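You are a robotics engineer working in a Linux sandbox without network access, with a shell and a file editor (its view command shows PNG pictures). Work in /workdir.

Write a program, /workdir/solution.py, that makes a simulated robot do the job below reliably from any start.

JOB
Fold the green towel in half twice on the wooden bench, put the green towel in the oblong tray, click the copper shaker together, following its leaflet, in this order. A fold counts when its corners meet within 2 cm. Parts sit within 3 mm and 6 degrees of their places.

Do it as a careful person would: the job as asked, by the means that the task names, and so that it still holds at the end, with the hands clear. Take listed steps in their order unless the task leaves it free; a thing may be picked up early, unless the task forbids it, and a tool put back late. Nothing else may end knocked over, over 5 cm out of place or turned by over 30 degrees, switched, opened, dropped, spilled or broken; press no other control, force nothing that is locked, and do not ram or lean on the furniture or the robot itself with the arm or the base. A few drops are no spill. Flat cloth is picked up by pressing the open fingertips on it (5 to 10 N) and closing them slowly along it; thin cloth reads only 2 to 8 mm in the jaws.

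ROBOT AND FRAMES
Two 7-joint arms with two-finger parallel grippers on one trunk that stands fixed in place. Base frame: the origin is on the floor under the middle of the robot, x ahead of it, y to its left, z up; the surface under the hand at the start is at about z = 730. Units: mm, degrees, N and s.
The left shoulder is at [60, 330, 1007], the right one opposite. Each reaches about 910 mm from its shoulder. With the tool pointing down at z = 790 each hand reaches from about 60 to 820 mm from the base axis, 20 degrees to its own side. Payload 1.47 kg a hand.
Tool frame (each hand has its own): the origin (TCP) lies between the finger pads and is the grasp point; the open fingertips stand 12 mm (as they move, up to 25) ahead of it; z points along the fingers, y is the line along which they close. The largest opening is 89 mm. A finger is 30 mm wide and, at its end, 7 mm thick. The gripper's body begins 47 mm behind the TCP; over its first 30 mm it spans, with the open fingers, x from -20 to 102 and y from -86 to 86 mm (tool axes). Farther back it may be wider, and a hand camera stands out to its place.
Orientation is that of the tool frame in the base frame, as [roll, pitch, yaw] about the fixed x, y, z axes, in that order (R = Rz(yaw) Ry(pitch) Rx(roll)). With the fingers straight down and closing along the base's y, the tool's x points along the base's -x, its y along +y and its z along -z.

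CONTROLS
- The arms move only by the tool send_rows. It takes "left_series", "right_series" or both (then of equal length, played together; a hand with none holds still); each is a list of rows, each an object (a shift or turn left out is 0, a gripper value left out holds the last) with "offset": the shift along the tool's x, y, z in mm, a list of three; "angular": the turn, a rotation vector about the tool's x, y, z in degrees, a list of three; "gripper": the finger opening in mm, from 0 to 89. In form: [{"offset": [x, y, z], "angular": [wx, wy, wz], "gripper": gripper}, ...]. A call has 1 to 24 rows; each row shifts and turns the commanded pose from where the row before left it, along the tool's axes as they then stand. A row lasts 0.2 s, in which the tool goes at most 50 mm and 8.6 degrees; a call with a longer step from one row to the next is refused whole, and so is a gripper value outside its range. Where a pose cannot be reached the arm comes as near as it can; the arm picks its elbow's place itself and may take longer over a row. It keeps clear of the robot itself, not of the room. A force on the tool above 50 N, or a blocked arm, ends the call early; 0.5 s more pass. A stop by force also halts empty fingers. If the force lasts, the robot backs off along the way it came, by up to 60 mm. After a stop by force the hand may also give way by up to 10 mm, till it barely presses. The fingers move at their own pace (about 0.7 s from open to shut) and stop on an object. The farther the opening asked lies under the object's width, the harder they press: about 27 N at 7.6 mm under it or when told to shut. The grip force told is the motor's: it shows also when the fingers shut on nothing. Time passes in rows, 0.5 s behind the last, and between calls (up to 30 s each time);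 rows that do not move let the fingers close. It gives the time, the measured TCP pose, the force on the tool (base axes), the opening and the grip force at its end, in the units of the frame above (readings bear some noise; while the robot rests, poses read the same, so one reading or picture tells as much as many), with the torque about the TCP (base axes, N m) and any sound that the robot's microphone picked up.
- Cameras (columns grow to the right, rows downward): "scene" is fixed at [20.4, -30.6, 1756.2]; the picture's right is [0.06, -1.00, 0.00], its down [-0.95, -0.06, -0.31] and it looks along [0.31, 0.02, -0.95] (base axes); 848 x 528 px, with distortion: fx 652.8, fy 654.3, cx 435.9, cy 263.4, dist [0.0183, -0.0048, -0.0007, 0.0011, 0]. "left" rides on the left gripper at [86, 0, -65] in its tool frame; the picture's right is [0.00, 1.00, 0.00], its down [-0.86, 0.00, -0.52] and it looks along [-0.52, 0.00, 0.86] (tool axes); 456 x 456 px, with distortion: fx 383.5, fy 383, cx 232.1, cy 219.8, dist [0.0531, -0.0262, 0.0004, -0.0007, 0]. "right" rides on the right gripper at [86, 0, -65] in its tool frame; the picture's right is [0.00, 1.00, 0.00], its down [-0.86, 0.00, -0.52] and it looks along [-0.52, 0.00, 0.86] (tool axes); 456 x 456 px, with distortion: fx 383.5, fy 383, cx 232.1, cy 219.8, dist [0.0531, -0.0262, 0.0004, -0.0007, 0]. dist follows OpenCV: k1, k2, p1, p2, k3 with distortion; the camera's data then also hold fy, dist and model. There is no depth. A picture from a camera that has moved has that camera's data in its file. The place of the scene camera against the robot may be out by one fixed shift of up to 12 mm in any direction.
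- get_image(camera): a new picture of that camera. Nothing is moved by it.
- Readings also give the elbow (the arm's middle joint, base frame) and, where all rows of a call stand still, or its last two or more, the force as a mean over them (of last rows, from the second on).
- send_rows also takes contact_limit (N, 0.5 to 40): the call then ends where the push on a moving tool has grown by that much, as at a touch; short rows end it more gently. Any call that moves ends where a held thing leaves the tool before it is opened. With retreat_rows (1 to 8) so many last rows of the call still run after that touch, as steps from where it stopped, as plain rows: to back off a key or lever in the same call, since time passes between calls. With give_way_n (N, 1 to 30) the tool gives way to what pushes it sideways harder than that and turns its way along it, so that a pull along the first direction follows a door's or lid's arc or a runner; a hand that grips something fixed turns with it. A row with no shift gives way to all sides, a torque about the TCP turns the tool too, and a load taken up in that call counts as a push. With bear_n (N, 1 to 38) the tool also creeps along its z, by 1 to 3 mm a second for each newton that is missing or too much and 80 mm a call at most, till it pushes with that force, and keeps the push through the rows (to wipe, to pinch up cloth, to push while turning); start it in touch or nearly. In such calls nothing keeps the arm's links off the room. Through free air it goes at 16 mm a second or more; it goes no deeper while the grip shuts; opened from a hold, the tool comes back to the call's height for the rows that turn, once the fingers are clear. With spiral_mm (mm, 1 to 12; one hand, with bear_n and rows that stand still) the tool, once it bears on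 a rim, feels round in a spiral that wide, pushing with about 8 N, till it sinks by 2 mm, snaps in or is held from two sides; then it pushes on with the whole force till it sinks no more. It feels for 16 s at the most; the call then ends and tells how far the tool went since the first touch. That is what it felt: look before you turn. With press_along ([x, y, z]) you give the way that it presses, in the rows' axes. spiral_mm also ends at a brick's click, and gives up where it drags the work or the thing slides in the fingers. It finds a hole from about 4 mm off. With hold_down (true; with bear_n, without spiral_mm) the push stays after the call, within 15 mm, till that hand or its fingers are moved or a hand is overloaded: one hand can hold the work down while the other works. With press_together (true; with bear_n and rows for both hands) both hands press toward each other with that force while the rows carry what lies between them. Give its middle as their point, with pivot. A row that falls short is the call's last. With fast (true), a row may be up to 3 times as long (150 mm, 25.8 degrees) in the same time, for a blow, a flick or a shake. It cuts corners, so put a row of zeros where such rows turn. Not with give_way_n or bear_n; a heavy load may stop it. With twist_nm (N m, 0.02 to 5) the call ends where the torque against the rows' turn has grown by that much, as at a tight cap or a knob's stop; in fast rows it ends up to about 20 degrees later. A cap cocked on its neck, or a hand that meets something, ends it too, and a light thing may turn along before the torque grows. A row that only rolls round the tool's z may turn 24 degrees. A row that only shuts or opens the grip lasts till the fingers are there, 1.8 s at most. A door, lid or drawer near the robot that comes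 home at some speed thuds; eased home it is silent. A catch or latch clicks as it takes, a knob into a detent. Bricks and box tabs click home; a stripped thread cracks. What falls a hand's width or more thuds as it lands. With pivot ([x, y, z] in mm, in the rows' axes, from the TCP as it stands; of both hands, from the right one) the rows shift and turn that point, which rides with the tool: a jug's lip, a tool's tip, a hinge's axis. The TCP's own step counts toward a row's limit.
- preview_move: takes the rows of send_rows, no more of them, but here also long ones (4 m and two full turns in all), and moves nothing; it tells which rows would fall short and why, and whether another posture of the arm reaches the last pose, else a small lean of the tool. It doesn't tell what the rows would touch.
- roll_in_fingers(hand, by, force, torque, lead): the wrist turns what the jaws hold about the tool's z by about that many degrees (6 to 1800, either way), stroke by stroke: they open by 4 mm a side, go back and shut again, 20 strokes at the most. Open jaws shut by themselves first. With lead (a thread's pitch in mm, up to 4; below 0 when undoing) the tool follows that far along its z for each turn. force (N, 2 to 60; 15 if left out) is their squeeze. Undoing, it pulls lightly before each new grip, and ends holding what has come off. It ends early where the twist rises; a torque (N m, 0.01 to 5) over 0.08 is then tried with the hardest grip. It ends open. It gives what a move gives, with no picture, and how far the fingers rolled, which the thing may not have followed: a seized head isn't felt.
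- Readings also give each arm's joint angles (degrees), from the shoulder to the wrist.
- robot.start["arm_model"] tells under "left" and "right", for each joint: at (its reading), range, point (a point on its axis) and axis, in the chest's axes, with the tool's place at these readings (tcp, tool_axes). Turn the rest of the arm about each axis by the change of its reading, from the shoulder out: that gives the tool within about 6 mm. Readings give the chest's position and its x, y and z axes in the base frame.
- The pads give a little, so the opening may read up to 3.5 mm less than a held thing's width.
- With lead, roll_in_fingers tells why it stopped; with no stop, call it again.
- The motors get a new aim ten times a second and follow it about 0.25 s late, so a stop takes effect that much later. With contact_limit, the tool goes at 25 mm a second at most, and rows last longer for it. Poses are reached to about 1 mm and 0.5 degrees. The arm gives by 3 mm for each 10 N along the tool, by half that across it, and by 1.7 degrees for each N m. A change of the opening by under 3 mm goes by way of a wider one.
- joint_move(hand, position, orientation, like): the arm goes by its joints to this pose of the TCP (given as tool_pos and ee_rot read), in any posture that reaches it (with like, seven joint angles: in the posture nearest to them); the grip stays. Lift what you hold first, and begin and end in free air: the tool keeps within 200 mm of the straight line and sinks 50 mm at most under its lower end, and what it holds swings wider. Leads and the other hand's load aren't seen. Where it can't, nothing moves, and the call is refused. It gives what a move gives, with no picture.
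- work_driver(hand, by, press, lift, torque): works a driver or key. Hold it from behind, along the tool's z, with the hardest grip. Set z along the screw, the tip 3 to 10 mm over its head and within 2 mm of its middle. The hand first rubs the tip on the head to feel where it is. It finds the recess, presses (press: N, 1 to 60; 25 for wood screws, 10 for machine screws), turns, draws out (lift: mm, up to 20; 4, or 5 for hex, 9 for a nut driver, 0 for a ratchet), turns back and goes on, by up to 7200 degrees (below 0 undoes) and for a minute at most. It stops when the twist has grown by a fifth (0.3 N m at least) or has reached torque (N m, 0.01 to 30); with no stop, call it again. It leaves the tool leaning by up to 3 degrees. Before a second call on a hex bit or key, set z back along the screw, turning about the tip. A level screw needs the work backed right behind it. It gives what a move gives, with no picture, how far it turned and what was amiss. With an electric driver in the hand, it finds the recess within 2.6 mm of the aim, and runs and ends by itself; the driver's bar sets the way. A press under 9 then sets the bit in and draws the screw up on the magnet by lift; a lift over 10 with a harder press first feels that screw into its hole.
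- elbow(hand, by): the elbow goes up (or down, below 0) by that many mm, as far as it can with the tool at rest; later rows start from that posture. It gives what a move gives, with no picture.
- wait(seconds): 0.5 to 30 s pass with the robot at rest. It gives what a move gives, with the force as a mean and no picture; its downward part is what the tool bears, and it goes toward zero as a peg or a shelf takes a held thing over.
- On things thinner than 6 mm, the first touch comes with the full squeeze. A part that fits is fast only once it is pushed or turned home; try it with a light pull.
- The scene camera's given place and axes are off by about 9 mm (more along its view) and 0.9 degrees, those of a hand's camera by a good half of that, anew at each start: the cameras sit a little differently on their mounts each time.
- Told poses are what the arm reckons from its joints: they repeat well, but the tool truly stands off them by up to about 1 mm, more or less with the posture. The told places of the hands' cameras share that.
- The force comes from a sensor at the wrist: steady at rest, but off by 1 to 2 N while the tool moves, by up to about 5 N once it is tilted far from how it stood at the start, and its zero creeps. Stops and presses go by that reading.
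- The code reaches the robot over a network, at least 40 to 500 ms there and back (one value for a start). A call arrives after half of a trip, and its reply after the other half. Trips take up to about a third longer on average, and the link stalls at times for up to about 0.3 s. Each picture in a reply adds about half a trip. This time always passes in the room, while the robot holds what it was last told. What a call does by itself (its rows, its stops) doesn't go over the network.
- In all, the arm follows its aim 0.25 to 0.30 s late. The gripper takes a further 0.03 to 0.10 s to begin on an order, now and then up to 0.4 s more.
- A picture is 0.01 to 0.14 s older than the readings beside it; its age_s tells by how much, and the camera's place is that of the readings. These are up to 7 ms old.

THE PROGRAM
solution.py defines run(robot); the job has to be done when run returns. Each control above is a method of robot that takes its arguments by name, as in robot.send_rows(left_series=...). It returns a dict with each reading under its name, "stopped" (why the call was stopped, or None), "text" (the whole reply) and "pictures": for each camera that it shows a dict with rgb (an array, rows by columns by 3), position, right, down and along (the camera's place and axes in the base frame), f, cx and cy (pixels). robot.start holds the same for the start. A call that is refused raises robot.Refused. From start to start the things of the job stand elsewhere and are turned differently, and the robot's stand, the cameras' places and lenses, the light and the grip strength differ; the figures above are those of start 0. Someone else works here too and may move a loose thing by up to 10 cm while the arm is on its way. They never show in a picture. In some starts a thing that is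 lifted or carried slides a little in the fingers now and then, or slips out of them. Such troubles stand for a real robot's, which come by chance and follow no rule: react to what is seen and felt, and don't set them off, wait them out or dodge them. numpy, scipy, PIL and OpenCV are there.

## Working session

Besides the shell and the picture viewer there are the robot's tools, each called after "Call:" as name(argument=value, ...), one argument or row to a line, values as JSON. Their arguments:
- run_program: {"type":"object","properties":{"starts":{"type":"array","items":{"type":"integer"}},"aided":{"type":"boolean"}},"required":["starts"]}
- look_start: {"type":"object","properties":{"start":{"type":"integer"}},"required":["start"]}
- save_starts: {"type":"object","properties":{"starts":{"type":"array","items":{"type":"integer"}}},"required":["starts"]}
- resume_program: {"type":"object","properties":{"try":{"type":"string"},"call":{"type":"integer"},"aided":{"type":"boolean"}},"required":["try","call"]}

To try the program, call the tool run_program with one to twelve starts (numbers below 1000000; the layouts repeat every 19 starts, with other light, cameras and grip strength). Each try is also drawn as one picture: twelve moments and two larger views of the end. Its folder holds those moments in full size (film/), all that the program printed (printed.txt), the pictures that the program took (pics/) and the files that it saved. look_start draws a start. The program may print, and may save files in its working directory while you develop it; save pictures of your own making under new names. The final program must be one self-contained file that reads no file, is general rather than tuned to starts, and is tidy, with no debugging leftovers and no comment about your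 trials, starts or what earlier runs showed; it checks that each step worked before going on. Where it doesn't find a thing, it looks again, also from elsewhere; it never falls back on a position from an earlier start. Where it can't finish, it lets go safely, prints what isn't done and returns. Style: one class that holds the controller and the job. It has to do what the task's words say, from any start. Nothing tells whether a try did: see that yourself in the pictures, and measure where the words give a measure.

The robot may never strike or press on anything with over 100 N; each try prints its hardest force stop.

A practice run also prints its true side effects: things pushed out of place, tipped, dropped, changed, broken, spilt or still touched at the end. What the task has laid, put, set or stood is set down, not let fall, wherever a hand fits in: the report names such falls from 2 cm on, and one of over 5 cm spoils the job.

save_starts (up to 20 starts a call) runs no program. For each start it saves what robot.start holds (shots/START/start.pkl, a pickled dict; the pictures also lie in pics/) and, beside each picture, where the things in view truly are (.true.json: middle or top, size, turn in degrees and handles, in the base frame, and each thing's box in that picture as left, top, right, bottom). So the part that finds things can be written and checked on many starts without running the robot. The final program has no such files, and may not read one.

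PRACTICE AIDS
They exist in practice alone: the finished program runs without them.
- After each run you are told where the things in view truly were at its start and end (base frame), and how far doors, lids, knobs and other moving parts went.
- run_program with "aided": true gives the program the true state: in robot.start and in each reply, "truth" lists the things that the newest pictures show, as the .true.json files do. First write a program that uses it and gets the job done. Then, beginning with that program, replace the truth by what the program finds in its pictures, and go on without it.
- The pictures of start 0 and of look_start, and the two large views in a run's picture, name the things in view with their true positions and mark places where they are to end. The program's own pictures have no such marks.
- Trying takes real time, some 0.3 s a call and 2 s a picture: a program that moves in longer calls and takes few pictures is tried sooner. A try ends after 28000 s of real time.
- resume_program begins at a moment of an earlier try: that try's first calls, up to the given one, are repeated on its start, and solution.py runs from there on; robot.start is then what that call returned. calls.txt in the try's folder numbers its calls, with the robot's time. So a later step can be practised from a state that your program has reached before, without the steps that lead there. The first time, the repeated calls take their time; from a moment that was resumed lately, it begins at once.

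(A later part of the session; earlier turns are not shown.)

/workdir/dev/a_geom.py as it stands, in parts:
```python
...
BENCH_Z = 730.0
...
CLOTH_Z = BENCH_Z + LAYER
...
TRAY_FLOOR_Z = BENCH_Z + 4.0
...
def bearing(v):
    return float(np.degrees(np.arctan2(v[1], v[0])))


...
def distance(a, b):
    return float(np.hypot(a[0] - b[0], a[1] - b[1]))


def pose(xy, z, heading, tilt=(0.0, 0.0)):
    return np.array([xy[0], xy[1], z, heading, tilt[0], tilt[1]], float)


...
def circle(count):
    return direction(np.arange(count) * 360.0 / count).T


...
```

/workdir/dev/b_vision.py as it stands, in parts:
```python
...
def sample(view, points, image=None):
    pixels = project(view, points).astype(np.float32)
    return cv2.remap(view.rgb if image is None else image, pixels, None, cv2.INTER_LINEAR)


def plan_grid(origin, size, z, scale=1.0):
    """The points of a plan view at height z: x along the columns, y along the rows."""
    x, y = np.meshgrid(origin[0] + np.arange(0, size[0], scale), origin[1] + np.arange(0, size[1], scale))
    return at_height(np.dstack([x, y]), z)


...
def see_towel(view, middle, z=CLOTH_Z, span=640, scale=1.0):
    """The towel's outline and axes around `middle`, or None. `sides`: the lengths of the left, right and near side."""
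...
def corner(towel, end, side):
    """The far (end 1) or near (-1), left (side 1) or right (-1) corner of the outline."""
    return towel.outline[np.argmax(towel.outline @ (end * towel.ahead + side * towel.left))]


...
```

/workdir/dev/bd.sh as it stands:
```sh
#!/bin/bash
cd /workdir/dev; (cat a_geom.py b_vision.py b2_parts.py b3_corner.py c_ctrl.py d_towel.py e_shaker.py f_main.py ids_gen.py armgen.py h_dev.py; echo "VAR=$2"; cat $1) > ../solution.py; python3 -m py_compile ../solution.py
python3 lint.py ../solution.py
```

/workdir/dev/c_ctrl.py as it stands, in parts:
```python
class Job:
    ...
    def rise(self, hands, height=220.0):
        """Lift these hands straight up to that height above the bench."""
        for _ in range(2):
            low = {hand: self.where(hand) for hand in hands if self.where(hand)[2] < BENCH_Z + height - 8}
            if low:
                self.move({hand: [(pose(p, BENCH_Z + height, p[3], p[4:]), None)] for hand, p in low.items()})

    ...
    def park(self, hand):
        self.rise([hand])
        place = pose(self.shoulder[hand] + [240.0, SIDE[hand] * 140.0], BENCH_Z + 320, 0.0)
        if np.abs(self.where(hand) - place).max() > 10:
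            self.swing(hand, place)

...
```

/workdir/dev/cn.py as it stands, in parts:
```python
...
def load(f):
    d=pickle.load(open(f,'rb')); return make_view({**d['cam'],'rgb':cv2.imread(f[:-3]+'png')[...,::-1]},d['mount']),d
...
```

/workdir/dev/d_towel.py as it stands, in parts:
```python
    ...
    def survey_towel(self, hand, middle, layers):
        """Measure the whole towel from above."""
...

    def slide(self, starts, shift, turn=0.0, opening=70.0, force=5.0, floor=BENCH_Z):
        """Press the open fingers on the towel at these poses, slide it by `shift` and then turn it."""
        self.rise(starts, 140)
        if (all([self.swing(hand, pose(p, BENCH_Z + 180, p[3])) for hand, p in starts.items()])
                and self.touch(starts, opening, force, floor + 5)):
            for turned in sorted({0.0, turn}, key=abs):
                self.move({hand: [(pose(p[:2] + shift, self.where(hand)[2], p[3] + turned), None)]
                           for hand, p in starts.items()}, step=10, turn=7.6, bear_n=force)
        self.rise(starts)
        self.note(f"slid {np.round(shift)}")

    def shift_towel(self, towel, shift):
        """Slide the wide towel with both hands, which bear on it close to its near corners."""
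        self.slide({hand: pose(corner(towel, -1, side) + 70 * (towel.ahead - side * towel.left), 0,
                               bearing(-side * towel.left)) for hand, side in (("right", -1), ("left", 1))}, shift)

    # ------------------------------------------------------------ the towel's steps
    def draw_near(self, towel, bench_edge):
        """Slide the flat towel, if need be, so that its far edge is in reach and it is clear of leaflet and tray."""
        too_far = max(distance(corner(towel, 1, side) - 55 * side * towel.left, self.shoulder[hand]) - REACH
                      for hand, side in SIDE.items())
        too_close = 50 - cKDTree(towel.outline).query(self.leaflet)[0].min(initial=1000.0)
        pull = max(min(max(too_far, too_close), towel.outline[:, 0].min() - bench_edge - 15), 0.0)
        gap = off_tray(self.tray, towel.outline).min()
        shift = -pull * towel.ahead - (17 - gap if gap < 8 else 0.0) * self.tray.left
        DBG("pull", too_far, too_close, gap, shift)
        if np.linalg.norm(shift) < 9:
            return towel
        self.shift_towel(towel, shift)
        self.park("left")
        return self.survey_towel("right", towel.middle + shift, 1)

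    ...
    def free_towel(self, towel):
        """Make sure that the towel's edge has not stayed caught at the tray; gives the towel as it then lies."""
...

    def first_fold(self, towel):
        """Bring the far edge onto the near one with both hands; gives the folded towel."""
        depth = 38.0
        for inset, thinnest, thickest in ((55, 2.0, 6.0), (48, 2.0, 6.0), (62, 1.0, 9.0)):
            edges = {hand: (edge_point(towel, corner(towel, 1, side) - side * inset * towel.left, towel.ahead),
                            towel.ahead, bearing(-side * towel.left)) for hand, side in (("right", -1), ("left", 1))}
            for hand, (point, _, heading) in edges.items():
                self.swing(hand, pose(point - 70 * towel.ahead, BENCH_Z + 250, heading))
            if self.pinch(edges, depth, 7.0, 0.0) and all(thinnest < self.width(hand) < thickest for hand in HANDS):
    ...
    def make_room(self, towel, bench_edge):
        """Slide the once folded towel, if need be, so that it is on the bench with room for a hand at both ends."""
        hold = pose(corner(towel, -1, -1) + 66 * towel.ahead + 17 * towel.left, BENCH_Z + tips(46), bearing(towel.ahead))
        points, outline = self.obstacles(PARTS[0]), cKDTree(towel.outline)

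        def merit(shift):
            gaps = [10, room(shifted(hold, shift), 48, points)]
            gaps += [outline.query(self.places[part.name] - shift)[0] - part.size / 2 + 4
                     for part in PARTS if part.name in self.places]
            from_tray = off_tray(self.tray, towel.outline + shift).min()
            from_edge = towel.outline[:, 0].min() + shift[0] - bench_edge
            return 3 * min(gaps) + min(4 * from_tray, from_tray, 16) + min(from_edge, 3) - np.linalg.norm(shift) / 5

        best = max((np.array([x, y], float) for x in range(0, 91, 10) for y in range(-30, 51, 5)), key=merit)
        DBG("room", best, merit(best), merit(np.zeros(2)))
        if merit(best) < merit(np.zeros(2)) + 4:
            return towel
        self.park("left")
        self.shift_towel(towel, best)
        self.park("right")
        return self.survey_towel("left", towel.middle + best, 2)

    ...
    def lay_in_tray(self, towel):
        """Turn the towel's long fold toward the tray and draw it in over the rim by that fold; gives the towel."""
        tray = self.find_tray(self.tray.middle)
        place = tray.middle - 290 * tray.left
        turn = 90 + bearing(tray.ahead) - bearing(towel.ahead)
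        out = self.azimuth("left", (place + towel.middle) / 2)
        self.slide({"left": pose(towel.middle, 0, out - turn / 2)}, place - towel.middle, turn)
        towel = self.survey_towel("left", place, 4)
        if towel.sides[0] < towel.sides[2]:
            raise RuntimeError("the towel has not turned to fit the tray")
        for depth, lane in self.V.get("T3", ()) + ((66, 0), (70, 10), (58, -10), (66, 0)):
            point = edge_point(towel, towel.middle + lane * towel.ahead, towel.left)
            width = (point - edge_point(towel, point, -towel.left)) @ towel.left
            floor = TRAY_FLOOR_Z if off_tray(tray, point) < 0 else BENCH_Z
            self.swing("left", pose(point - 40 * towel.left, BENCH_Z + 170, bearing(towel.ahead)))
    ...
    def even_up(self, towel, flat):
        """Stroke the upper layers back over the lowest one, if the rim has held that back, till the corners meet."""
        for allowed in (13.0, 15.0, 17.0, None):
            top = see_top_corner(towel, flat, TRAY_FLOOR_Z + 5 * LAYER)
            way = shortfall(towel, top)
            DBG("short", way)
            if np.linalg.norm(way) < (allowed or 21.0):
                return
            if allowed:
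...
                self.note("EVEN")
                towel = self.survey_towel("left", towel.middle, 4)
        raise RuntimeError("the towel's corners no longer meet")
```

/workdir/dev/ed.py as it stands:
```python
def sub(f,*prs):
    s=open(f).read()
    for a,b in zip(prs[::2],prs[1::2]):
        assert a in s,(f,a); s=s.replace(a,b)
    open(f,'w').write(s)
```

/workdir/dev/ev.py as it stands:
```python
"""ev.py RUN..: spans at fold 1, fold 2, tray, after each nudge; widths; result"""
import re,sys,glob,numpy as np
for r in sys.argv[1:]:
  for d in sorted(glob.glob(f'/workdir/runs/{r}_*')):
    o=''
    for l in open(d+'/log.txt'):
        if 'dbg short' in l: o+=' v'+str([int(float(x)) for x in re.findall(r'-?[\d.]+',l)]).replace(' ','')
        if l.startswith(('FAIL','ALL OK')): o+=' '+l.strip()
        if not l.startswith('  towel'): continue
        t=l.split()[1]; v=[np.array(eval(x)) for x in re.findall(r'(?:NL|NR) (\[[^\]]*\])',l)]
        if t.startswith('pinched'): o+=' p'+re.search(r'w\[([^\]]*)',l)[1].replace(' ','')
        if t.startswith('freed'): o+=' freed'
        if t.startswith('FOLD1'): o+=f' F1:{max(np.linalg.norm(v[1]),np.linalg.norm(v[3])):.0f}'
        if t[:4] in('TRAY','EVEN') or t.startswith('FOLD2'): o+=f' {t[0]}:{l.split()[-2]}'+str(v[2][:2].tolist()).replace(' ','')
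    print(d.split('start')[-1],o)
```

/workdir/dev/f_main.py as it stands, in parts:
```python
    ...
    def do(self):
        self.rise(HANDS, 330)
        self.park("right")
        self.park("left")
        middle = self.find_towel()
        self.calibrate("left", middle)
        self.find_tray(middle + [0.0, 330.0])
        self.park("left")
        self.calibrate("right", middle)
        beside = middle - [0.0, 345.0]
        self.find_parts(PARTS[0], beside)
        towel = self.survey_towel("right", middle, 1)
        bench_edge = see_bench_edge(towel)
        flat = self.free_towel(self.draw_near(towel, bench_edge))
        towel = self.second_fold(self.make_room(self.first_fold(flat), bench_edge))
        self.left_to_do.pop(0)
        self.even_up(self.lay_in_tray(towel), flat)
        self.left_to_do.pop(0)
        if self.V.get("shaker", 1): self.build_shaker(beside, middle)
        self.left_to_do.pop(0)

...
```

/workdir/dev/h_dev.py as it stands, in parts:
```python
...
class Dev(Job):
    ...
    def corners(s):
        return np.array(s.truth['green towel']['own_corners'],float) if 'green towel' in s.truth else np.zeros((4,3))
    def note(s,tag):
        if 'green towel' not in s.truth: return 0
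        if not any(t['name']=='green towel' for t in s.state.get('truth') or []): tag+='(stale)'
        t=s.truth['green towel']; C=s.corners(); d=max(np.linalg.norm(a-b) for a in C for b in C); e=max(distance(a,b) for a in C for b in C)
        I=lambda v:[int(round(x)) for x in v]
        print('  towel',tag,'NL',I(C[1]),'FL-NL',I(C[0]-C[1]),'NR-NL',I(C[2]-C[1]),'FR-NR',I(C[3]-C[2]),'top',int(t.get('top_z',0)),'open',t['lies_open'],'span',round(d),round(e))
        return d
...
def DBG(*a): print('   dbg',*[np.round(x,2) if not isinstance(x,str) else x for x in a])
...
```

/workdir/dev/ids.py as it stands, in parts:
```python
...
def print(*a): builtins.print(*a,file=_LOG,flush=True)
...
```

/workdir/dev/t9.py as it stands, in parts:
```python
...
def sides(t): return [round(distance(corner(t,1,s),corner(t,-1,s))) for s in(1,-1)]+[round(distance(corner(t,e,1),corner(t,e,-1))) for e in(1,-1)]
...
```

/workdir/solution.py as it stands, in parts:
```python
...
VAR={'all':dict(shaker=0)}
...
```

```bash
cd /workdir/dev; python3 ev.py 057; python3 st.py -v 057 | head -70; grep -h "towel\|dbg" ../runs/057_start29/log.txt | cut -c1-170 | grep -v "tug\|PIC\|^#" | head -60
```

```text
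22  p4.5,4.0 F1:9 p6.7 F:14[-11,-5] p6.4 T:14[5,-11] v[-7,-4] ALL OK
25  p2.9,2.9 F1:15 p6.5 F:14[-2,5] p7.9 T:13[-7,4] v[-8,-7] ALL OK
28  p4.5,2.9 F1:12 p7.7 F:10[-6,-1] p8.8 T:17[1,13] v[-5,-16] E:16[1,4] v[-5,-7] ALL OK
29  freed p2.9,3.1 F1:33 p3.6 F:46[-43,-15] p12.0 T:34[10,-32] v[-14,-3] E:31[3,-30] v[-9,-3] ALL OK
30  p3.0,3.0 F1:12 p10.0 p4.8 F:12[-1,2] p7.0 T:22[-7,19] v[-1,-39] E:26[0,-8] v[-2,-21] E:25[2,-8] v[-6,-10] ALL OK
31  p4.5,4.5 F1:8 p7.2 F:18[-16,-4] p7.7 T:11[3,-5] v[-10,-2] ALL OK
32  p2.8,2.8 F1:6 p4.8 F:12[-8,-2] p6.0 T:10[0,-6] v[-5,-3] ALL OK
33  p4.1,3.5 F1:10 p6.4 F:10[-3,-2] p11.3 T:9[1,1] v[-9,-5] ALL OK
34  p2.8,2.8 F1:9 p5.9 F:17[-9,-10] p8.4 T:9[5,-4] v[-6,-3] ALL OK
35  p4.3,3.5 F1:15 p10.9 p10.9 p10.9 F:12[1,2] p12.1 T:12[-1,0] v[-11,-6] E:14[-6,-1] v[-10,-7] ALL OK
36  p3.2,4.1 F1:10 p6.0 F:7[-3,-2] p7.1 T:17[-1,15] v[-4,-19] E:16[-2,6] v[-2,-9] ALL OK
37  p2.8,2.8 F1:12 p6.7 F:14[-6,-1] p8.4 T:11[-3,-2] v[-8,-4] ALL OK
057_22 spans [9, 14, 14, 14] NL in tray [-99 -50   5] [[-1,-4,2],[0,-12,0],[5,-11,8]] [[-3,-2,2],[-1,-11,1],[5,-11,7]]
057_25 spans [15, 14, 14, 13] NL in tray [-94 -56   5] [[-4,-3,2],[-10,-9,2],[-4,-2,9]] [[-6,1,2],[-13,-1,3],[-7,4,9]]
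057_28 spans [12, 10, 16, 17] NL in tray [-94 -77   5] [[-4,15,1],[-3,5,1],[1,4,6]] [[-4,17,1],[-4,11,2],[1,13,8]]
057_29 spans [32, 46, 31, 34] NL in tray [-99 -41   5] [[-4,-21,1],[-8,-28,3],[3,-30,9]] [[-3,-21,1],[-6,-29,3],[10,-32,8]]
057_30 spans [12, 12, 25, 22] NL in tray [-84 -88   5] [[-6,16,2],[-9,-1,1],[2,-8,1]] [[-7,19,2],[-14,17,3],[-7,19,6]]
057_31 spans [8, 18, 19, 11] NL in tray [-103  -62    5] [[0,-7,1],[-5,-16,0],[3,-17,7]] [[-3,0,2],[-6,-2,3],[3,-5,8]]
057_32 spans [6, 12, 12, 10] NL in tray [-91 -55   5] [[1,-4,1],[-3,-11,2],[2,-8,8]] [[-3,-1,2],[-5,-8,3],[0,-6,6]]
057_33 spans [10, 10, 11, 9] NL in tray [-96 -62   5] [[-1,-5,2],[-4,-7,5],[2,-3,10]] [[-4,0,2],[-7,-1,4],[1,1,8]]
057_34 spans [8, 17, 17, 9] NL in tray [-96 -61   5] [[3,-6,1],[3,-4,7],[10,-9,10]] [[1,-2,1],[1,-1,6],[5,-4,7]]
057_35 spans [14, 12, 14, 12] NL in tray [-96 -59   5] [[-6,-1,2],[-14,-1,3],[-6,-1,7]] [[-6,0,2],[-11,-1,5],[-1,0,8]]
057_36 spans [10, 7, 16, 17] NL in tray [-94 -76   5] [[-3,15,2],[-4,15,3],[-2,6,7]] [[-3,14,2],[-5,15,3],[-1,15,7]]
057_37 spans [12, 14, 15, 11] NL in tray [-97 -62   5] [[-3,-4,2],[-4,-14,2],[2,-8,9]] [[-6,1,2],[-9,-6,3],[-3,-2,10]]
FOLD1 12 mean [-5.6  0.5  5.2 -2.1  7.   5.9  0.   0.   0.  12.3] sd [8.4 3.1 1.1 4.  2.9 1.6 0.  0.  0.  6.4]
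FOLD2 12 mean [ -5.6   1.    1.6 -10.7   4.2   3.   -8.9  -2.8   8.2  15.5] sd [ 8.3  2.7  0.5 10.8  4.3  2.1 11.2  5.2  1.1  9.6]
pre 12 mean [-2.3 -0.8  1.6 -5.1 -6.9  2.4  1.5 -7.2  7.6 17. ] sd [ 2.7 10.4  0.5  4.4 10.5  1.9  4.   9.2  2.3  5.5]
TRAY 12 mean [-3.9  2.2  1.8 -6.7 -1.4  3.2  0.5 -0.7  7.7 14.9] sd [ 2.1 10.2  0.4  4.3 11.8  1.2  4.7 12.9  1.1  6.8]
   dbg tray 0.74
   dbg boot [ 480. -193.] 0.95
   dbg strainer [ 345. -190.] 0.95
   dbg dome [ 567. -259.] 0.94
   dbg cap [ 282. -283.] 0.92
   dbg filled 1396
   dbg lie tin 0:0.84 86:0.36 180:0.53
   dbg lie tin 0:0.95
   dbg pull -109.14 -4.0 -4.33 [ -0.56 -21.32]
  towel slid [ -1. -21.] NL [314, 300, 731] FL-NL [288, 13, 2] NR-NL [-5, -419, 0] FR-NR [298, 15, 1] top 737 open 0.99 span 522 522
   dbg free -3.39
  towel freed NL [320, 311, 731] FL-NL [295, 7, 0] NR-NL [8, -422, 0] FR-NR [298, 35, 1] top 745 open 0.98 span 516 516
   dbg tray 0.64
   dbg free 22.38
  towel pinched w[2.9, 3.1] NL [322, 312, 731] FL-NL [286, -17, 10] NR-NL [11, -422, 0] FR-NR [282, 48, 10] top 745 open 0.93 span 490 490
  towel over NL [322, 312, 731] FL-NL [55, -1, 49] NR-NL [3, -422, 0] FR-NR [75, 13, 51] top 790 open 0.49 span 427 424
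  towel down NL [324, 312, 731] FL-NL [47, 4, 6] NR-NL [1, -422, 0] FR-NR [62, 10, 14] top 755 open 0.49 span 429 428
  towel opened NL [324, 312, 731] FL-NL [-32, -8, 3] NR-NL [-1, -422, 0] FR-NR [3, 2, 8] top 746 open 0.51 span 422 422
  towel FOLD1 NL [326, 311, 731] FL-NL [-32, -7, 3] NR-NL [-1, -420, 0] FR-NR [2, 1, 5] top 745 open 0.52 span 420 420
   dbg sides [294.11 299.17 418.14] [160.01 146.05 413.02]
   dbg room [0. 0.] 49.0 49.0
  towel pinched w[3.6] NL [325, 308, 731] FL-NL [-32, -7, 3] NR-NL [21, -393, 20] FR-NR [-4, -2, 7] top 768 open 0.47 span 396 395
   dbg rest 93.11 [0. 0.] 3.6
  towel lifted NL [325, 308, 731] FL-NL [-32, -7, 3] NR-NL [12, -326, 81] FR-NR [-1, -5, 7] top 829 open 0.41 span 343 331
  towel down NL [330, 317, 731] FL-NL [-33, -5, 1] NR-NL [-19, -55, 32] FR-NR [-2, -5, 6] top 779 open 0.27 span 74 64
  towel opened NL [330, 317, 731] FL-NL [-32, -4, 1] NR-NL [-40, -17, 13] FR-NR [-3, 18, -9] top 749 open 0.29 span 45 43
  towel FOLD2 NL [331, 314, 731] FL-NL [-32, -4, 1] NR-NL [-43, -15, 9] FR-NR [0, 16, -5] top 748 open 0.29 span 46 46
   dbg sides [160.01 146.05 206.51] [142.59 150.08 211.34]
   dbg tray 0.64
  towel slid [ 47. -69.] NL [322, 113, 731] FL-NL [0, -33, 1] NR-NL [11, -45, 9] FR-NR [-17, 2, -5] top 748 open 0.29 span 47 46
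  towel pinched w[12.0] NL [325, 111, 731] FL-NL [-1, -35, 1] NR-NL [10, -49, 8] FR-NR [-16, 3, -4] top 774 open 0.24 span 51 50
  towel lifted w5.2 NL [323, 121, 731] FL-NL [-1, -33, 1] NR-NL [12, -47, 10] FR-NR [-17, 3, -6] top 816 open 0.21 span 50 49
  towel down NL [333, 395, 735] FL-NL [-3, -20, 1] NR-NL [12, -31, 11] FR-NR [-17, 3, -7] top 783 open 0.23 span 35 33
  towel opened NL [333, 395, 735] FL-NL [-3, -21, 1] NR-NL [10, -32, 8] FR-NR [-16, 3, -5] top 778 open 0.25 span 34 34
  towel TRAY NL [333, 395, 735] FL-NL [-3, -21, 1] NR-NL [10, -32, 8] FR-NR [-16, 3, -5] top 778 open 0.25 span 34 34
   dbg tray 0.66
   dbg inside -17.46 [199.   212.19 140.01] 0.24
   dbg match 0.98[13, -3] 0.96[13, 37] 0.26[44, 46]
   dbg short [-14.87  -3.32]
  towel slid [-10.   1.] NL [333, 395, 735] FL-NL [-4, -21, 1] NR-NL [3, -30, 9] FR-NR [-11, 2, -6] top 779 open 0.26 span 31 30
  towel EVEN NL [333, 395, 735] FL-NL [-4, -21, 1] NR-NL [3, -30, 9] FR-NR [-11, 2, -6] top 779 open 0.26 span 31 30
   dbg match 0.98[10, -2] 0.96[12, 37] 0.33[43, 21]
   dbg short [-9.85 -3.51]
```

```bash
cd /workdir/dev; grep -n "PIC\|first_fold" ../runs/057_start29/log.txt | cut -c1-260 | sed -n 10,50p; cat cn.py
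```

```text
26:#23 PIC p010_right view_from_above<find_parts
28:#25 PIC p011_right view_from_above<find_parts
38:#27 PIC p012_right view_from_above<survey_towel
50:#37 PIC p013_right view_from_above<survey_towel
82:#59 PIC p014_left view_from_above<find_tray
88:#63 PIC p015_right view_from_above<survey_towel
90:#64 [first_fold<do] joint_move t=133.0 r [549.9, -20.5, 980.0] [92, 0, 0] F[-0.3, -0.4, -0.4] w88.8 g0.0 J[31, 21, 2, 88, -1, 72, -59] M[0.06, -0.03, 0.0]
91:#65 [first_fold<do] joint_move t=135.8 l [542.0, 260.3, 980.1] [-88, 0, 0] F[-0.2, 0.5, 0.1] w88.3 g0.0 J[4, 3, 4, 111, 0, 66, -80] M[-0.07, -0.03, 0.0]
94:#68 [pinch<first_fold] B t=145.2 l [578.4, 258.9, 756.0] [-88, 0, 0] F[1.5, 0.5, 6.2] w3.1 g6.0 J[7, 29, 1, 116, -1, 35, -80] M[0.02, 0.03, -0.01] | r [586.2, -19.1, 757.0] [92, 0, 0] F[1.3, -0.1, 6.6] w2.9 g9.3 J[30, 42, 1, 92, 0, 45, -61] M[-0.01, -0.02, 
96:#69 [peel<first_fold]  t=149.5 l [360.8, 257.4, 800.5] [-88, 0, 0] F[0.3, -3.1, 0.3] w2.9 g6.3 J[10, -11, 4, 161, 2, 30, -76] M[-0.04, 0.04, 0.01] | r [374.2, -49.5, 799.1] [92, 0, 0] F[-0.2, 3.0, -0.3] w2.9 g8.5 J[36, 8, 6, 138, -1, 34, -49] M[0.1, -0.02, 
98:#70 PIC p016_left sight_corner<first_fold
99:#71 PIC p017_right sight_corner<first_fold
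100:#72 [lay<first_fold]  t=152.3 l [358.3, 261.7, 762.6] [-88, 0, 0] F[0.1, -4.5, 0.2] w2.9 g5.9 J[9, -3, 4, 162, 2, 21, -77] M[-0.14, 0.0, -0.01] | r [366.6, -47.6, 766.8] [92, 0, 0] F[-0.8, 4.1, 8.1] w2.9 g8.8 J[37, 12, 6, 140, -2, 27, -48] M[0.13, 0.02, 0.
102:#73 [lay<first_fold]  t=155.2 l [336.2, 262.0, 821.9] [-88, 0, 0] F[-0.1, 0.4, 0.3] w43.6 g0.0 J[11, -21, 4, 165, 2, 36, -75] M[-0.05, -0.01, -0.01] | r [342.0, -54.5, 817.5] [92, 0, 0] F[-0.6, -0.5, -0.4] w43.9 g0.0 J[37, 1, 7, 144, -1, 36, -47] M[0.07, -
106:#76 [spread<first_fold] B t=164.2 l [369.3, 273.9, 750.0] [-88, 0, 2] F[1.2, 1.0, 4.0] w80.0 g1.6 J[9, 2, 1, 159, 2, 22, -79] M[-0.02, -0.14, 0.0] | r [370.4, -66.7, 749.3] [92, 0, 2] F[0.8, -0.9, 5.9] w80.4 g2.4 J[34, 15, 5, 141, 0, 26, -52] M[0.01, -0.34
109:#78 [rise<first_fold]  t=167.1 l [367.9, 274.3, 950.4] [-88, 0, 3] F[-0.1, 0.5, 0.4] w79.6 g0.0 J[9, -28, 0, 145, 1, 65, -79] M[-0.07, 0.0, 0.0] | r [368.1, -68.0, 950.0] [92, 0, 3] F[0.0, -0.2, -1.2] w79.6 g0.1 J[32, -10, 7, 130, 3, 62, -54] M[0.02, 0.01,
110:#79 [park<first_fold] joint_move t=169.4 r [299.7, -469.9, 1050.1] [0, 0, 0] F[0.0, -0.4, -0.6] w79.6 g0.0 J[-29, -40, -1, 138, -1, 82, -30] M[0.05, 0.0, 0.01]
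113:#82 PIC p018_left view_from_above<survey_towel
121:#87 PIC p019_scene sight_corner<second_fold
123:#89 PIC p020_scene second_fold<do
149:#109 PIC p021_left view_from_above<survey_towel
152:#111 PIC p022_left view_from_above<find_tray
164:#120 PIC p023_left view_from_above<survey_towel
182:#133 PIC p024_left view_from_above<survey_towel
184:#135 PIC p025_left view_from_above<find_tray
199:#143 PIC p026_left view_from_above<survey_towel
"""cn.py RUN_startN...: plan views of the corner stack in the last survey picture"""
import sys,glob,pickle,cv2,numpy as np
exec(''.join(open(f).read() for f in('a_geom.py','b_vision.py','b2_parts.py')))
def DBG(*a): pass
def load(f):
    d=pickle.load(open(f,'rb')); return make_view({**d['cam'],'rgb':cv2.imread(f[:-3]+'png')[...,::-1]},d['mount']),d
if __name__=='__main__':
  out=[]
  for r in sys.argv[1:]:
    f=[f for f in sorted(glob.glob(f'/workdir/runs/{r}/p*_left.pkl')) if 'survey' in pickle.load(open(f,'rb'))['tag']][-1]
    v,d=load(f); C=np.array(d['truth']['green towel']['own_corners'],float); o=C[1,:2]-[25,25]
    im=sample(v,plan_grid(o,(110,110),740,1/3)).copy()
    for c,col in zip(C,((255,255,0),(255,0,0),(0,0,255),(255,0,255))): cv2.circle(im,tuple(int(x) for x in (c[:2]-o)*3),2,col,-1)
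    out.append(im)
  out+=[out[0]*0]*(-len(out)%3)
  cv2.imwrite('/workdir/my/a.png',np.vstack([np.hstack(out[i:i+3]) for i in range(0,len(out),3)])[...,::-1])
```

```bash
cd /workdir/dev; cat > t14.py <<'E'
import sys
exec(open('cn.py').read().split("if __name__")[0])
out=[]
for a in sys.argv[1:]:
    r,n=a.split(':'); f=glob.glob(f'/workdir/runs/{r}/p{int(n):03d}_*.pkl')[0]
    v,d=load(f); t=d['truth']['green towel']; C=np.array(t['own_corners'],float); m=np.array(t['centre'][:2]); o=m-250
    im=sample(v,plan_grid(o,(500,500),CLOTH_Z,1)).copy()
    tw=see_towel(v,m)
    for p in tw.outline[::4]: cv2.circle(im,tuple(int(x) for x in p-o),0,(255,0,0),-1)
    for e in(1,-1):
        for s in(1,-1): cv2.circle(im,tuple(int(x) for x in corner(tw,e,s)-o),4,(255,0,0),1); print(e,s,corner(tw,e,s).round(),end=' ')
    print(C.round().tolist(),bearing(tw.ahead))
    for c,col in zip(C,((255,255,0),(0,255,255),(0,0,255),(255,0,255))): cv2.circle(im,tuple(int(x) for x in (c[:2]-o)),2,col,-1)
    out.append(im)
cv2.imwrite('/workdir/my/a.png',np.hstack(out)[...,::-1])
E
python3 t14.py 057_start29:15 057_start29:16 057_start29:18; grep "towel pinched\|towel over\|towel down\|towel opened" ../runs/057_start3[234]/log.txt | cut -c17-150 | awk 'NR%10<5'
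```

```text
1 1 [611. 317.] 1 -1 [625. -74.] -1 1 [318. 309.] -1 -1 [ 329. -110.] [[615.0, 318.0, 731.0], [320.0, 311.0, 731.0], [328.0, -111.0, 731.0], [626.0, -76.0, 732.0]] 1.7678270558560691
1 1 [457. 319.] 1 -1 [440. 176.] -1 1 [322. 312.] -1 -1 [318. 171.] [[378.0, 311.0, 780.0], [322.0, 312.0, 731.0], [325.0, -110.0, 731.0], [400.0, -97.0, 782.0]] -4.228963439889996
1 1 [456. 308.] 1 -1 [ 471. -111.] -1 1 [295. 305.] -1 -1 [ 325. -108.] [[294.0, 304.0, 734.0], [326.0, 311.0, 731.0], [325.0, -109.0, 731.0], [327.0, -108.0, 736.0]] 3.0959138527725574
t32/log.txt:  towel pinched w[2.8, 2.8] NL [465, 207, 731] FL-NL [276, -15, 14] NR-NL [-11, -423, 0] FR-NR [283, 13, 4] top 747 open 0
t32/log.txt:  towel over NL [446, 206, 731] FL-NL [64, -5, 53] NR-NL [-11, -422, 0] FR-NR [81, 15, 48] top 788 open 0.52 span 427 424
t32/log.txt:  towel down NL [450, 206, 731] FL-NL [38, -1, 17] NR-NL [-14, -422, 0] FR-NR [56, 11, 12] top 752 open 0.52 span 425 424
t32/log.txt:  towel opened NL [449, 206, 731] FL-NL [-2, -2, 9] NR-NL [-13, -422, 0] FR-NR [3, 5, 10] top 747 open 0.52 span 422 422
t32/log.txt:  towel opened NL [466, 270, 735] FL-NL [-3, -1, 2] NR-NL [0, -6, 6] FR-NR [-5, -2, -3] top 790 open 0.23 span 10 9
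t33/log.txt:  towel pinched w[4.1, 3.5] NL [296, 312, 731] FL-NL [278, -14, 11] NR-NL [-11, -423, 0] FR-NR [282, 13, 9] top 746 open 0
t33/log.txt:  towel over NL [282, 312, 731] FL-NL [64, -6, 53] NR-NL [-12, -423, 0] FR-NR [74, 15, 50] top 791 open 0.52 span 427 424
t33/log.txt:  towel down NL [285, 311, 731] FL-NL [31, 2, 13] NR-NL [-9, -422, 0] FR-NR [48, 12, 14] top 751 open 0.52 span 426 426
t33/log.txt:  towel opened NL [285, 311, 731] FL-NL [-2, 0, 11] NR-NL [-9, -422, 0] FR-NR [-3, 9, 10] top 748 open 0.52 span 422 422
t33/log.txt:  towel opened NL [395, 353, 735] FL-NL [-4, 0, 2] NR-NL [1, 1, 8] FR-NR [-8, -2, -4] top 774 open 0.23 span 9 8
t34/log.txt:  towel pinched w[2.8, 2.8] NL [400, 256, 731] FL-NL [274, -12, 13] NR-NL [-8, -423, 0] FR-NR [290, 11, 9] top 747 open 0.
t34/log.txt:  towel over NL [381, 252, 731] FL-NL [60, -21, 51] NR-NL [-5, -423, 0] FR-NR [87, 14, 58] top 790 open 0.53 span 423 423
t34/log.txt:  towel down NL [382, 252, 731] FL-NL [28, -1, 16] NR-NL [-6, -423, 0] FR-NR [63, 9, 16] top 751 open 0.52 span 424 423
t34/log.txt:  towel opened NL [382, 252, 731] FL-NL [-3, -6, 12] NR-NL [-6, -422, 0] FR-NR [6, 4, 6] top 748 open 0.52 span 422 422
t34/log.txt:  towel opened NL [479, 306, 735] FL-NL [1, -2, 1] NR-NL [5, -4, 7] FR-NR [-4, 3, -1] top 776 open 0.24 span 9 6
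```

View /workdir/my/a.png

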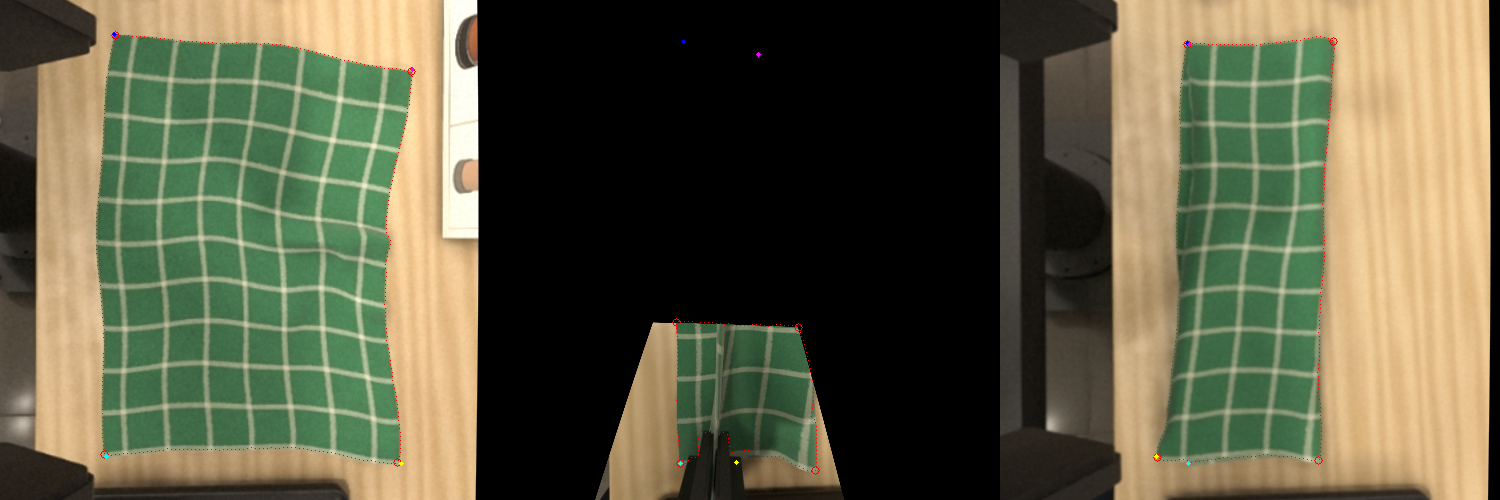

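```bash
cd /workdir/dev; cp d_towel.py d_towel_057.py; python3 - <<'E'
from ed import sub
sub('d_towel.py',
'''    def slide(self, starts, shift, turn=0.0, opening=70.0, force=5.0, floor=BENCH_Z):
        """Press the open fingers on the towel at these poses, slide it by `shift` and then turn it."""
        self.rise(starts, 140)
''','''    def slide(self, ways, turn=0.0, opening=70.0, force=5.0, floor=BENCH_Z):
        """Press the open fingers on the towel, slide it and then turn it; `ways` gives each hand's start and shift."""
        starts = {hand: start for hand, (start, _) in ways.items()}
        self.rise(starts, 140)
''',
'''                           for hand, p in starts.items()}, step=10, turn=7.6, bear_n=force)''',
'''                           for hand, (p, shift) in ways.items()}, step=10, turn=7.6, bear_n=force)''',
'''self.note(f"slid {np.round(shift)}")''','''self.note(f"slid {[np.round(w[1]).tolist() for w in ways.values()]}".replace("[","(").replace("]",")"))''',
'''    def shift_towel(self, towel, shift):
        """Slide the wide towel with both hands, which bear on it close to its near corners."""
        self.slide({hand: pose(corner(towel, -1, side) + 70 * (towel.ahead - side * towel.left), 0,
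                               bearing(-side * towel.left)) for hand, side in (("right", -1), ("left", 1))}, shift)
''','''    def shift_corners(self, towel, end, left, right):
        """Bear on the wide towel close to its far (end 1) or near (-1) corners and shift these as given."""
        self.slide({hand: (pose(corner(towel, end, side) - 70 * (end * towel.ahead + side * towel.left), 0,
                                bearing(-side * towel.left)), shift)
                    for hand, side, shift in (("right", -1, right), ("left", 1, left))})
''',
'self.shift_towel(towel, shift)','self.shift_corners(towel, -1, shift, shift)',
'self.shift_towel(towel, best)','self.shift_corners(towel, -1, best, best)',
'''        self.slide({"left": pose(towel.middle, 0, out - turn / 2)}, place - towel.middle, turn)''',
'''        self.slide({"left": (pose(towel.middle, 0, out - turn / 2), place - towel.middle)}, turn)''',
'''                self.slide({"left": pose(top + 52 * towel.ahead + 28 * towel.left, 0, bearing(towel.left))},
                           0.9 * (way + 4), opening=10.0, force=4.0, floor=TRAY_FLOOR_Z)
''','''                start = pose(top + 52 * towel.ahead + 28 * towel.left, 0, bearing(towel.left))
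                self.slide({"left": (start, 0.9 * (way + 4))}, opening=10.0, force=4.0, floor=TRAY_FLOOR_Z)
''',
'''    def first_fold(self, towel):''','''    def flatten(self, towel):
        """Draw the far corners apart if the edge between them lies in wrinkles; gives the towel as it then lies."""
        for _ in range(2):
            slack = towel.sides[2] - distance(corner(towel, 1, 1), corner(towel, 1, -1))
            DBG("slack", slack)
            if slack > 10:
                self.shift_corners(towel, 1, np.zeros(2), -slack * towel.left)
                self.park("left")
                towel = self.survey_towel("right", towel.middle, 1)
        return towel

    def first_fold(self, towel):''')
sub('f_main.py','flat = self.free_towel(self.draw_near(towel, bench_edge))','flat = self.flatten(self.free_towel(self.draw_near(towel, bench_edge)))')
E
cat > mm.py <<'E'
"""mm.py RUN_startN: both mounts as a dict"""
import sys,glob,pickle
print({h:pickle.load(open(sorted(glob.glob(f'/workdir/runs/{sys.argv[1]}/p*_{h}.pkl'))[-1],'rb'))['mount'].round(3).tolist() for h in('left','right')})
E
cat > g14.py <<'E'
def run(robot):
    s=Dev(robot); V=s.V=VAR; s.mount.update({h:np.array(m) for h,m in V['M'].items()})
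    t=s.survey_towel('right',np.array(V['mid'],float),1); s.note('before')
    t=s.flatten(t); s.note('flat')
    s.first_fold(t)
E
./bd.sh g14.py "dict(M=$(python3 mm.py 057_start29),mid=[472,110])"; grep "towel\|dbg\|PIC" ../runs/057_start30/log.txt | cut -c1-170 | tail -42 | grep -v "^#[0-9]* \["
```

```text
#57 PIC p016_left view_from_above<survey_towel
  towel pinched w[4.8] NL [309, 295, 731] FL-NL [2, 3, 6] NR-NL [13, -408, 3] FR-NR [0, 3, 25] top 759 open 0.49 span 411 411
#62 PIC p017_scene sight_corner<second_fold
#64 PIC p018_scene second_fold<do
   dbg rest 97.94 [0. 0.] 4.1
  towel lifted NL [309, 300, 731] FL-NL [2, 3, 6] NR-NL [12, -341, 57] FR-NR [0, -1, 21] top 819 open 0.42 span 353 345
  towel down NL [309, 301, 731] FL-NL [2, 3, 2] NR-NL [12, -62, 10] FR-NR [3, -2, 17] top 771 open 0.25 span 73 68
  towel opened NL [309, 301, 731] FL-NL [2, 3, 2] NR-NL [3, -4, 16] FR-NR [-1, 12, -1] top 764 open 0.26 span 17 12
  towel FOLD2 NL [312, 298, 731] FL-NL [1, 3, 2] NR-NL [-1, 2, 7] FR-NR [1, 9, -3] top 764 open 0.27 span 12 11
#85 PIC p019_left view_from_above<survey_towel
   dbg sides [145.5  144.01 210.59] [145.03 154.21 214.84]
#87 PIC p020_left view_from_above<find_tray
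   dbg tray 0.6
  towel slid [ 99. -73.] NL [381, 53, 731] FL-NL [-3, 1, 2] NR-NL [-1, 0, 7] FR-NR [-9, 0, -3] top 764 open 0.27 span 11 10
#96 PIC p021_left view_from_above<survey_towel
  towel pinched w[7.0] NL [386, 52, 731] FL-NL [-4, 0, 2] NR-NL [-1, -5, 9] FR-NR [-9, 2, -3] top 784 open 0.22 span 12 10
  towel lifted w4.4 NL [385, 57, 731] FL-NL [-4, 5, 1] NR-NL [-2, 1, 5] FR-NR [-8, 1, -3] top 825 open 0.2 span 10 10
  towel down NL [384, 329, 735] FL-NL [-6, 19, 2] NR-NL [-7, 19, 7] FR-NR [-6, -2, -3] top 795 open 0.23 span 22 21
  towel opened NL [384, 329, 735] FL-NL [-7, 19, 2] NR-NL [-7, 19, 6] FR-NR [-7, -2, -3] top 790 open 0.25 span 22 22
  towel TRAY NL [384, 329, 735] FL-NL [-7, 19, 2] NR-NL [-7, 19, 6] FR-NR [-7, -2, -3] top 790 open 0.25 span 22 22
#109 PIC p022_left view_from_above<survey_towel
#111 PIC p023_left view_from_above<find_tray
   dbg tray 0.68
   dbg inside -14.09 [185.   196.65 163.11] 0.24
   dbg match 0.98[-13, 33] 0.95[29, 36] 0.65[31, -6]
   dbg short [ -1.57 -39.46]
  towel slid [  2. -32.] NL [384, 328, 735] FL-NL [-6, 17, 1] NR-NL [0, -8, 0] FR-NR [-9, 10, 0] top 782 open 0.26 span 26 26
  towel EVEN NL [384, 328, 735] FL-NL [-6, 17, 1] NR-NL [0, -8, 0] FR-NR [-9, 10, 0] top 782 open 0.26 span 26 26
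#119 PIC p024_left view_from_above<survey_towel
   dbg match 0.97[-2, 14] 0.79[-7, 52] 0.64[35, 27]
   dbg short [ -2.39 -21.87]
  towel slid [  1. -16.] NL [385, 328, 735] FL-NL [-6, 16, 2] NR-NL [2, -8, 1] FR-NR [-11, 7, 0] top 781 open 0.26 span 25 25
  towel EVEN NL [385, 328, 735] FL-NL [-6, 16, 2] NR-NL [2, -8, 1] FR-NR [-11, 7, 0] top 781 open 0.26 span 25 25
#127 PIC p025_left view_from_above<survey_towel
   dbg match 0.96[4, 6] 0.84[-4, 46] 0.51[30, 56]
   dbg short [ -6.16 -10.62]
```

Call:
resume_program(
  try="057_start29",
  call=63,
  aided=true,
)

```text
start 29: the program ran to its end; ended at 201 s after 31 calls; force stops 0; side effects: none; picture: runs/058_start29/film.png
truly, at the start (base frame, mm): green towel middle [451.0, 96.0, 731.0], its own corners [[603.0, 313.0, 731.0], [307.0, 310.0, 734.0], [302.0, -111.0, 731.0], [602.0, -110.0, 732.0]], 100% lying open; wooden bench top [549.0, -201.0, 730.0], turned 90.0 degrees; tray top [432.0, 408.0, 734.0], turned -91.0 degrees; shaker boot middle [479.0, -192.0, 739.0], turned -111.0 degrees; shaker tin middle [436.0, -315.0, 774.0], turned -77.0 degrees; strainer middle [346.0, -190.0, 737.0], turned 67.0 degrees; shaker dome middle [568.0, -259.0, 751.0], turned -180.0 degrees; shaker cap middle [281.0, -282.0, 739.0], turned -101.0 degrees; blue box inner wall middle [428.0, -401.0, 731.0], turned to 0.0 degrees (shut 90.0, open 0.0); blue box wall top middle [428.0, -428.0, 731.0], turned to -0.0 degrees (shut 90.0, open 0.0); blue box left front ear middle [544.0, -454.0, 731.0], turned to -0.0 degrees (shut 90.0, open 0.0); blue box front wall middle [428.0, -455.0, 731.0], turned to -0.0 degrees (shut 90.0, open 0.0); brandy middle [612.0, -380.0, 739.0], turned -90.0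 degrees; curacao middle [612.0, -485.0, 739.0], turned -90.0 degrees; blue box right front ear middle [313.0, -454.0, 731.0], turned to -0.0 degrees (shut 90.0, open 0.0); blue box left side middle [544.0, -566.0, 731.0], turned to 0.0 degrees (shut 90.0, open 0.0)
truly, at the end (base frame, mm): green towel middle [384.0, 92.0, 733.0], its own corners [[296.0, 299.0, 735.0], [324.0, 306.0, 731.0], [319.0, -115.0, 731.0], [319.0, -113.0, 734.0]], 51% lying open; wooden bench top [549.0, -201.0, 730.0], turned 90.0 degrees; shaker boot middle [479.0, -192.0, 739.0], turned -111.0 degrees; shaker tin middle [436.0, -315.0, 774.0], turned -77.0 degrees; strainer middle [346.0, -190.0, 737.0], turned 67.0 degrees; shaker dome middle [568.0, -259.0, 751.0], turned -180.0 degrees; shaker cap middle [281.0, -282.0, 739.0], turned -101.0 degrees; blue box right front ear middle [313.0, -454.0, 731.0], turned to -0.0 degrees (shut 90.0, open 0.0); blue box right side middle [313.0, -566.0, 731.0], turned to 0.0 degrees (shut 90.0, open 0.0); blue box front wall middle [428.0, -455.0, 731.0], turned to -0.0 degrees (shut 90.0, open 0.0); blue box wall top middle [428.0, -428.0, 731.0], turned to -0.0 degrees (shut 90.0, open 0.0); blue box inner wall middle [428.0, -401.0, 731.0], turned to 0.0 degrees (shut 90.0, open 0.0); blue box middle [428.0, -566.0, 731.0], turned -180.0 degrees; blue box right back ear middle [313.0, -676.0, 731.0], turned to 0.0 degrees (shut 90.0, open 0.0); blue box back wall middle [428.0, -677.0, 731.0], turned to -0.0 degrees (shut 90.0, open 0.0); blue box left front ear middle [544.0, -454.0, 731.0], turned to -0.0 degrees (shut 90.0, open 0.0)
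truly, parts that move: blue box inner wall turns from 90 (shut) to 0 (open) degrees: 0 at the start, 0 to 0 on the way, 0 at the end; blue box wall top turns from 90 (shut) to 0 (open) degrees: -0 at the start, -0 to -0 on the way, -0 at the end; blue box left front ear turns from 90 (shut) to 0 (open) degrees: -0 at the start, -0 to -0 on the way, -0 at the end; blue box front wall turns from 90 (shut) to 0 (open) degrees: -0 at the start, -0 to -0 on the way, -0 at the end; blue box right front ear turns from 90 (shut) to 0 (open) degrees: -0 at the start, -0 to -0 on the way, -0 at the end; blue box left side turns from 90 (shut) to 0 (open) degrees: 0 at the start, 0 to 0 on the way, 0 at the end; blue box right side turns from 90 (shut) to 0 (open) degrees: 0 at the start, 0 to 0 on the way, 0 at the end; blue box right back ear turns from 90 (shut) to 0 (open) degrees: 0 at the start, 0 to 0 on the way, 0 at the end
```

```bash
cd /workdir/dev; grep "towel\|dbg\|PIC\|pinch\|lay<" ../runs/058_start29/log.txt | cut -c1-200 | grep -v "view_from_above<survey_towel\] "; ls ../runs/058_start29/*.png; python3 t14.py 058_start29:2 058_start29:3 058_start29:5
```

```text
#2 PIC p001_right view_from_above<survey_towel
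  towel before NL [320, 311, 731] FL-NL [295, 7, 0] NR-NL [8, -422, 0] FR-NR [298, 35, 1] top 745 open 0.98 span 516 516
   dbg slack 26.88
  towel slid ((1.0, -27.0), (0.0, 0.0)) NL [319, 304, 731] FL-NL [294, 12, 0] NR-NL [6, -421, 0] FR-NR [298, 14, 1] top 733 open 1.0 span 520 520
#12 PIC p002_right view_from_above<survey_towel
   dbg slack -0.08
  towel flat NL [319, 304, 731] FL-NL [294, 12, 0] NR-NL [6, -421, 0] FR-NR [298, 14, 1] top 733 open 1.0 span 520 520
#15 [touch<pinch]  t=164.2 l [596.8, 260.2, 763.1] [-88, 0, 0] F[0.0, 0.5, 0.1] w43.6 g0.0 J[7, 30, 0, 112, 0, 38, -81] M[-0.08, 0.01, -0.01] | r [604.1, -45.3, 762.3] [92, 0, 0] F[-0.2, -0.3, -0.3] w
#16 [touch<pinch] B t=166.9 l [598.5, 260.2, 755.1] [-89, 0, 0] F[-1.0, 0.1, 7.1] w43.9 g0.9 J[7, 32, 0, 111, 0, 37, -81] M[-0.08, 0.21, 0.0] | r [605.5, -44.7, 755.7] [92, 0, 0] F[-0.8, -0.5, 6.3] w4
#17 [pinch<first_fold] B t=170.1 l [578.1, 259.3, 756.0] [-88, 0, 0] F[1.6, 0.3, 7.4] w2.9 g8.3 J[7, 29, 0, 117, 0, 34, -80] M[-0.04, 0.03, -0.02] | r [585.3, -44.6, 756.9] [92, 1, -1] F[1.7, 0.5, 6.5
  towel pinched w[2.9, 2.9] NL [321, 304, 731] FL-NL [273, 5, 11] NR-NL [8, -423, 0] FR-NR [282, 30, 11] top 746 open 0.93 span 504 503
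  towel over NL [321, 305, 731] FL-NL [48, -2, 53] NR-NL [0, -422, 0] FR-NR [73, 14, 55] top 790 open 0.5 span 426 423
#19 PIC p003_left sight_corner<first_fold
#20 PIC p004_right sight_corner<first_fold
#21 [lay<first_fold]  t=176.9 l [353.9, 251.8, 762.2] [-88, 0, 0] F[0.1, -0.2, 0.9] w2.9 g7.9 J[10, -3, 5, 162, 1, 21, -74] M[-0.13, 0.02, 0.0] | r [357.3, -57.0, 762.2] [92, 0, 0] F[-0.1, 0.8, -0.8] 
  towel down NL [321, 305, 731] FL-NL [48, -2, 12] NR-NL [4, -422, 0] FR-NR [54, 11, 16] top 752 open 0.5 span 422 422
#22 [lay<first_fold]  t=179.8 l [332.0, 251.9, 822.0] [-88, 0, -1] F[0.1, 0.5, 0.1] w43.6 g0.1 J[12, -22, 4, 166, 3, 36, -74] M[-0.08, 0.02, -0.01] | r [335.5, -56.7, 821.8] [92, 0, 0] F[-0.3, -0.4, -
  towel opened NL [321, 305, 731] FL-NL [-29, -7, 4] NR-NL [4, -422, 0] FR-NR [1, 2, 7] top 746 open 0.52 span 422 422
  towel FOLD1 NL [324, 306, 731] FL-NL [-28, -7, 4] NR-NL [-5, -421, 0] FR-NR [0, 2, 3] top 746 open 0.51 span 421 421
#31 PIC p005_left view_from_above<survey_towel
   dbg sides [293.38 296.38 417.1 ] [160.   145.12 412.44]
../runs/058_start29/film.png
../runs/058_start29/p001_right.png
../runs/058_start29/p002_right.png
../runs/058_start29/p003_left.png
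../runs/058_start29/p004_right.png
../runs/058_start29/p005_left.png
1 1 [610. 316.] 1 -1 [ 622. -100.] -1 1 [317. 302.] -1 -1 [ 326. -116.] [[613.0, 316.0, 731.0], [319.0, 304.0, 731.0], [325.0, -117.0, 731.0], [623.0, -103.0, 732.0]] 1.4423946974918782
1 1 [460. 308.] 1 -1 [435. 169.] -1 1 [320. 303.] -1 -1 [317. 165.] [[369.0, 302.0, 784.0], [321.0, 305.0, 731.0], [321.0, -117.0, 731.0], [394.0, -103.0, 786.0]] -5.5472995874217625
1 1 [458. 300.] 1 -1 [ 462. -119.] -1 1 [298. 301.] -1 -1 [ 317. -112.] [[296.0, 299.0, 735.0], [324.0, 306.0, 731.0], [319.0, -115.0, 731.0], [319.0, -113.0, 734.0]] 1.5834944624642473
```

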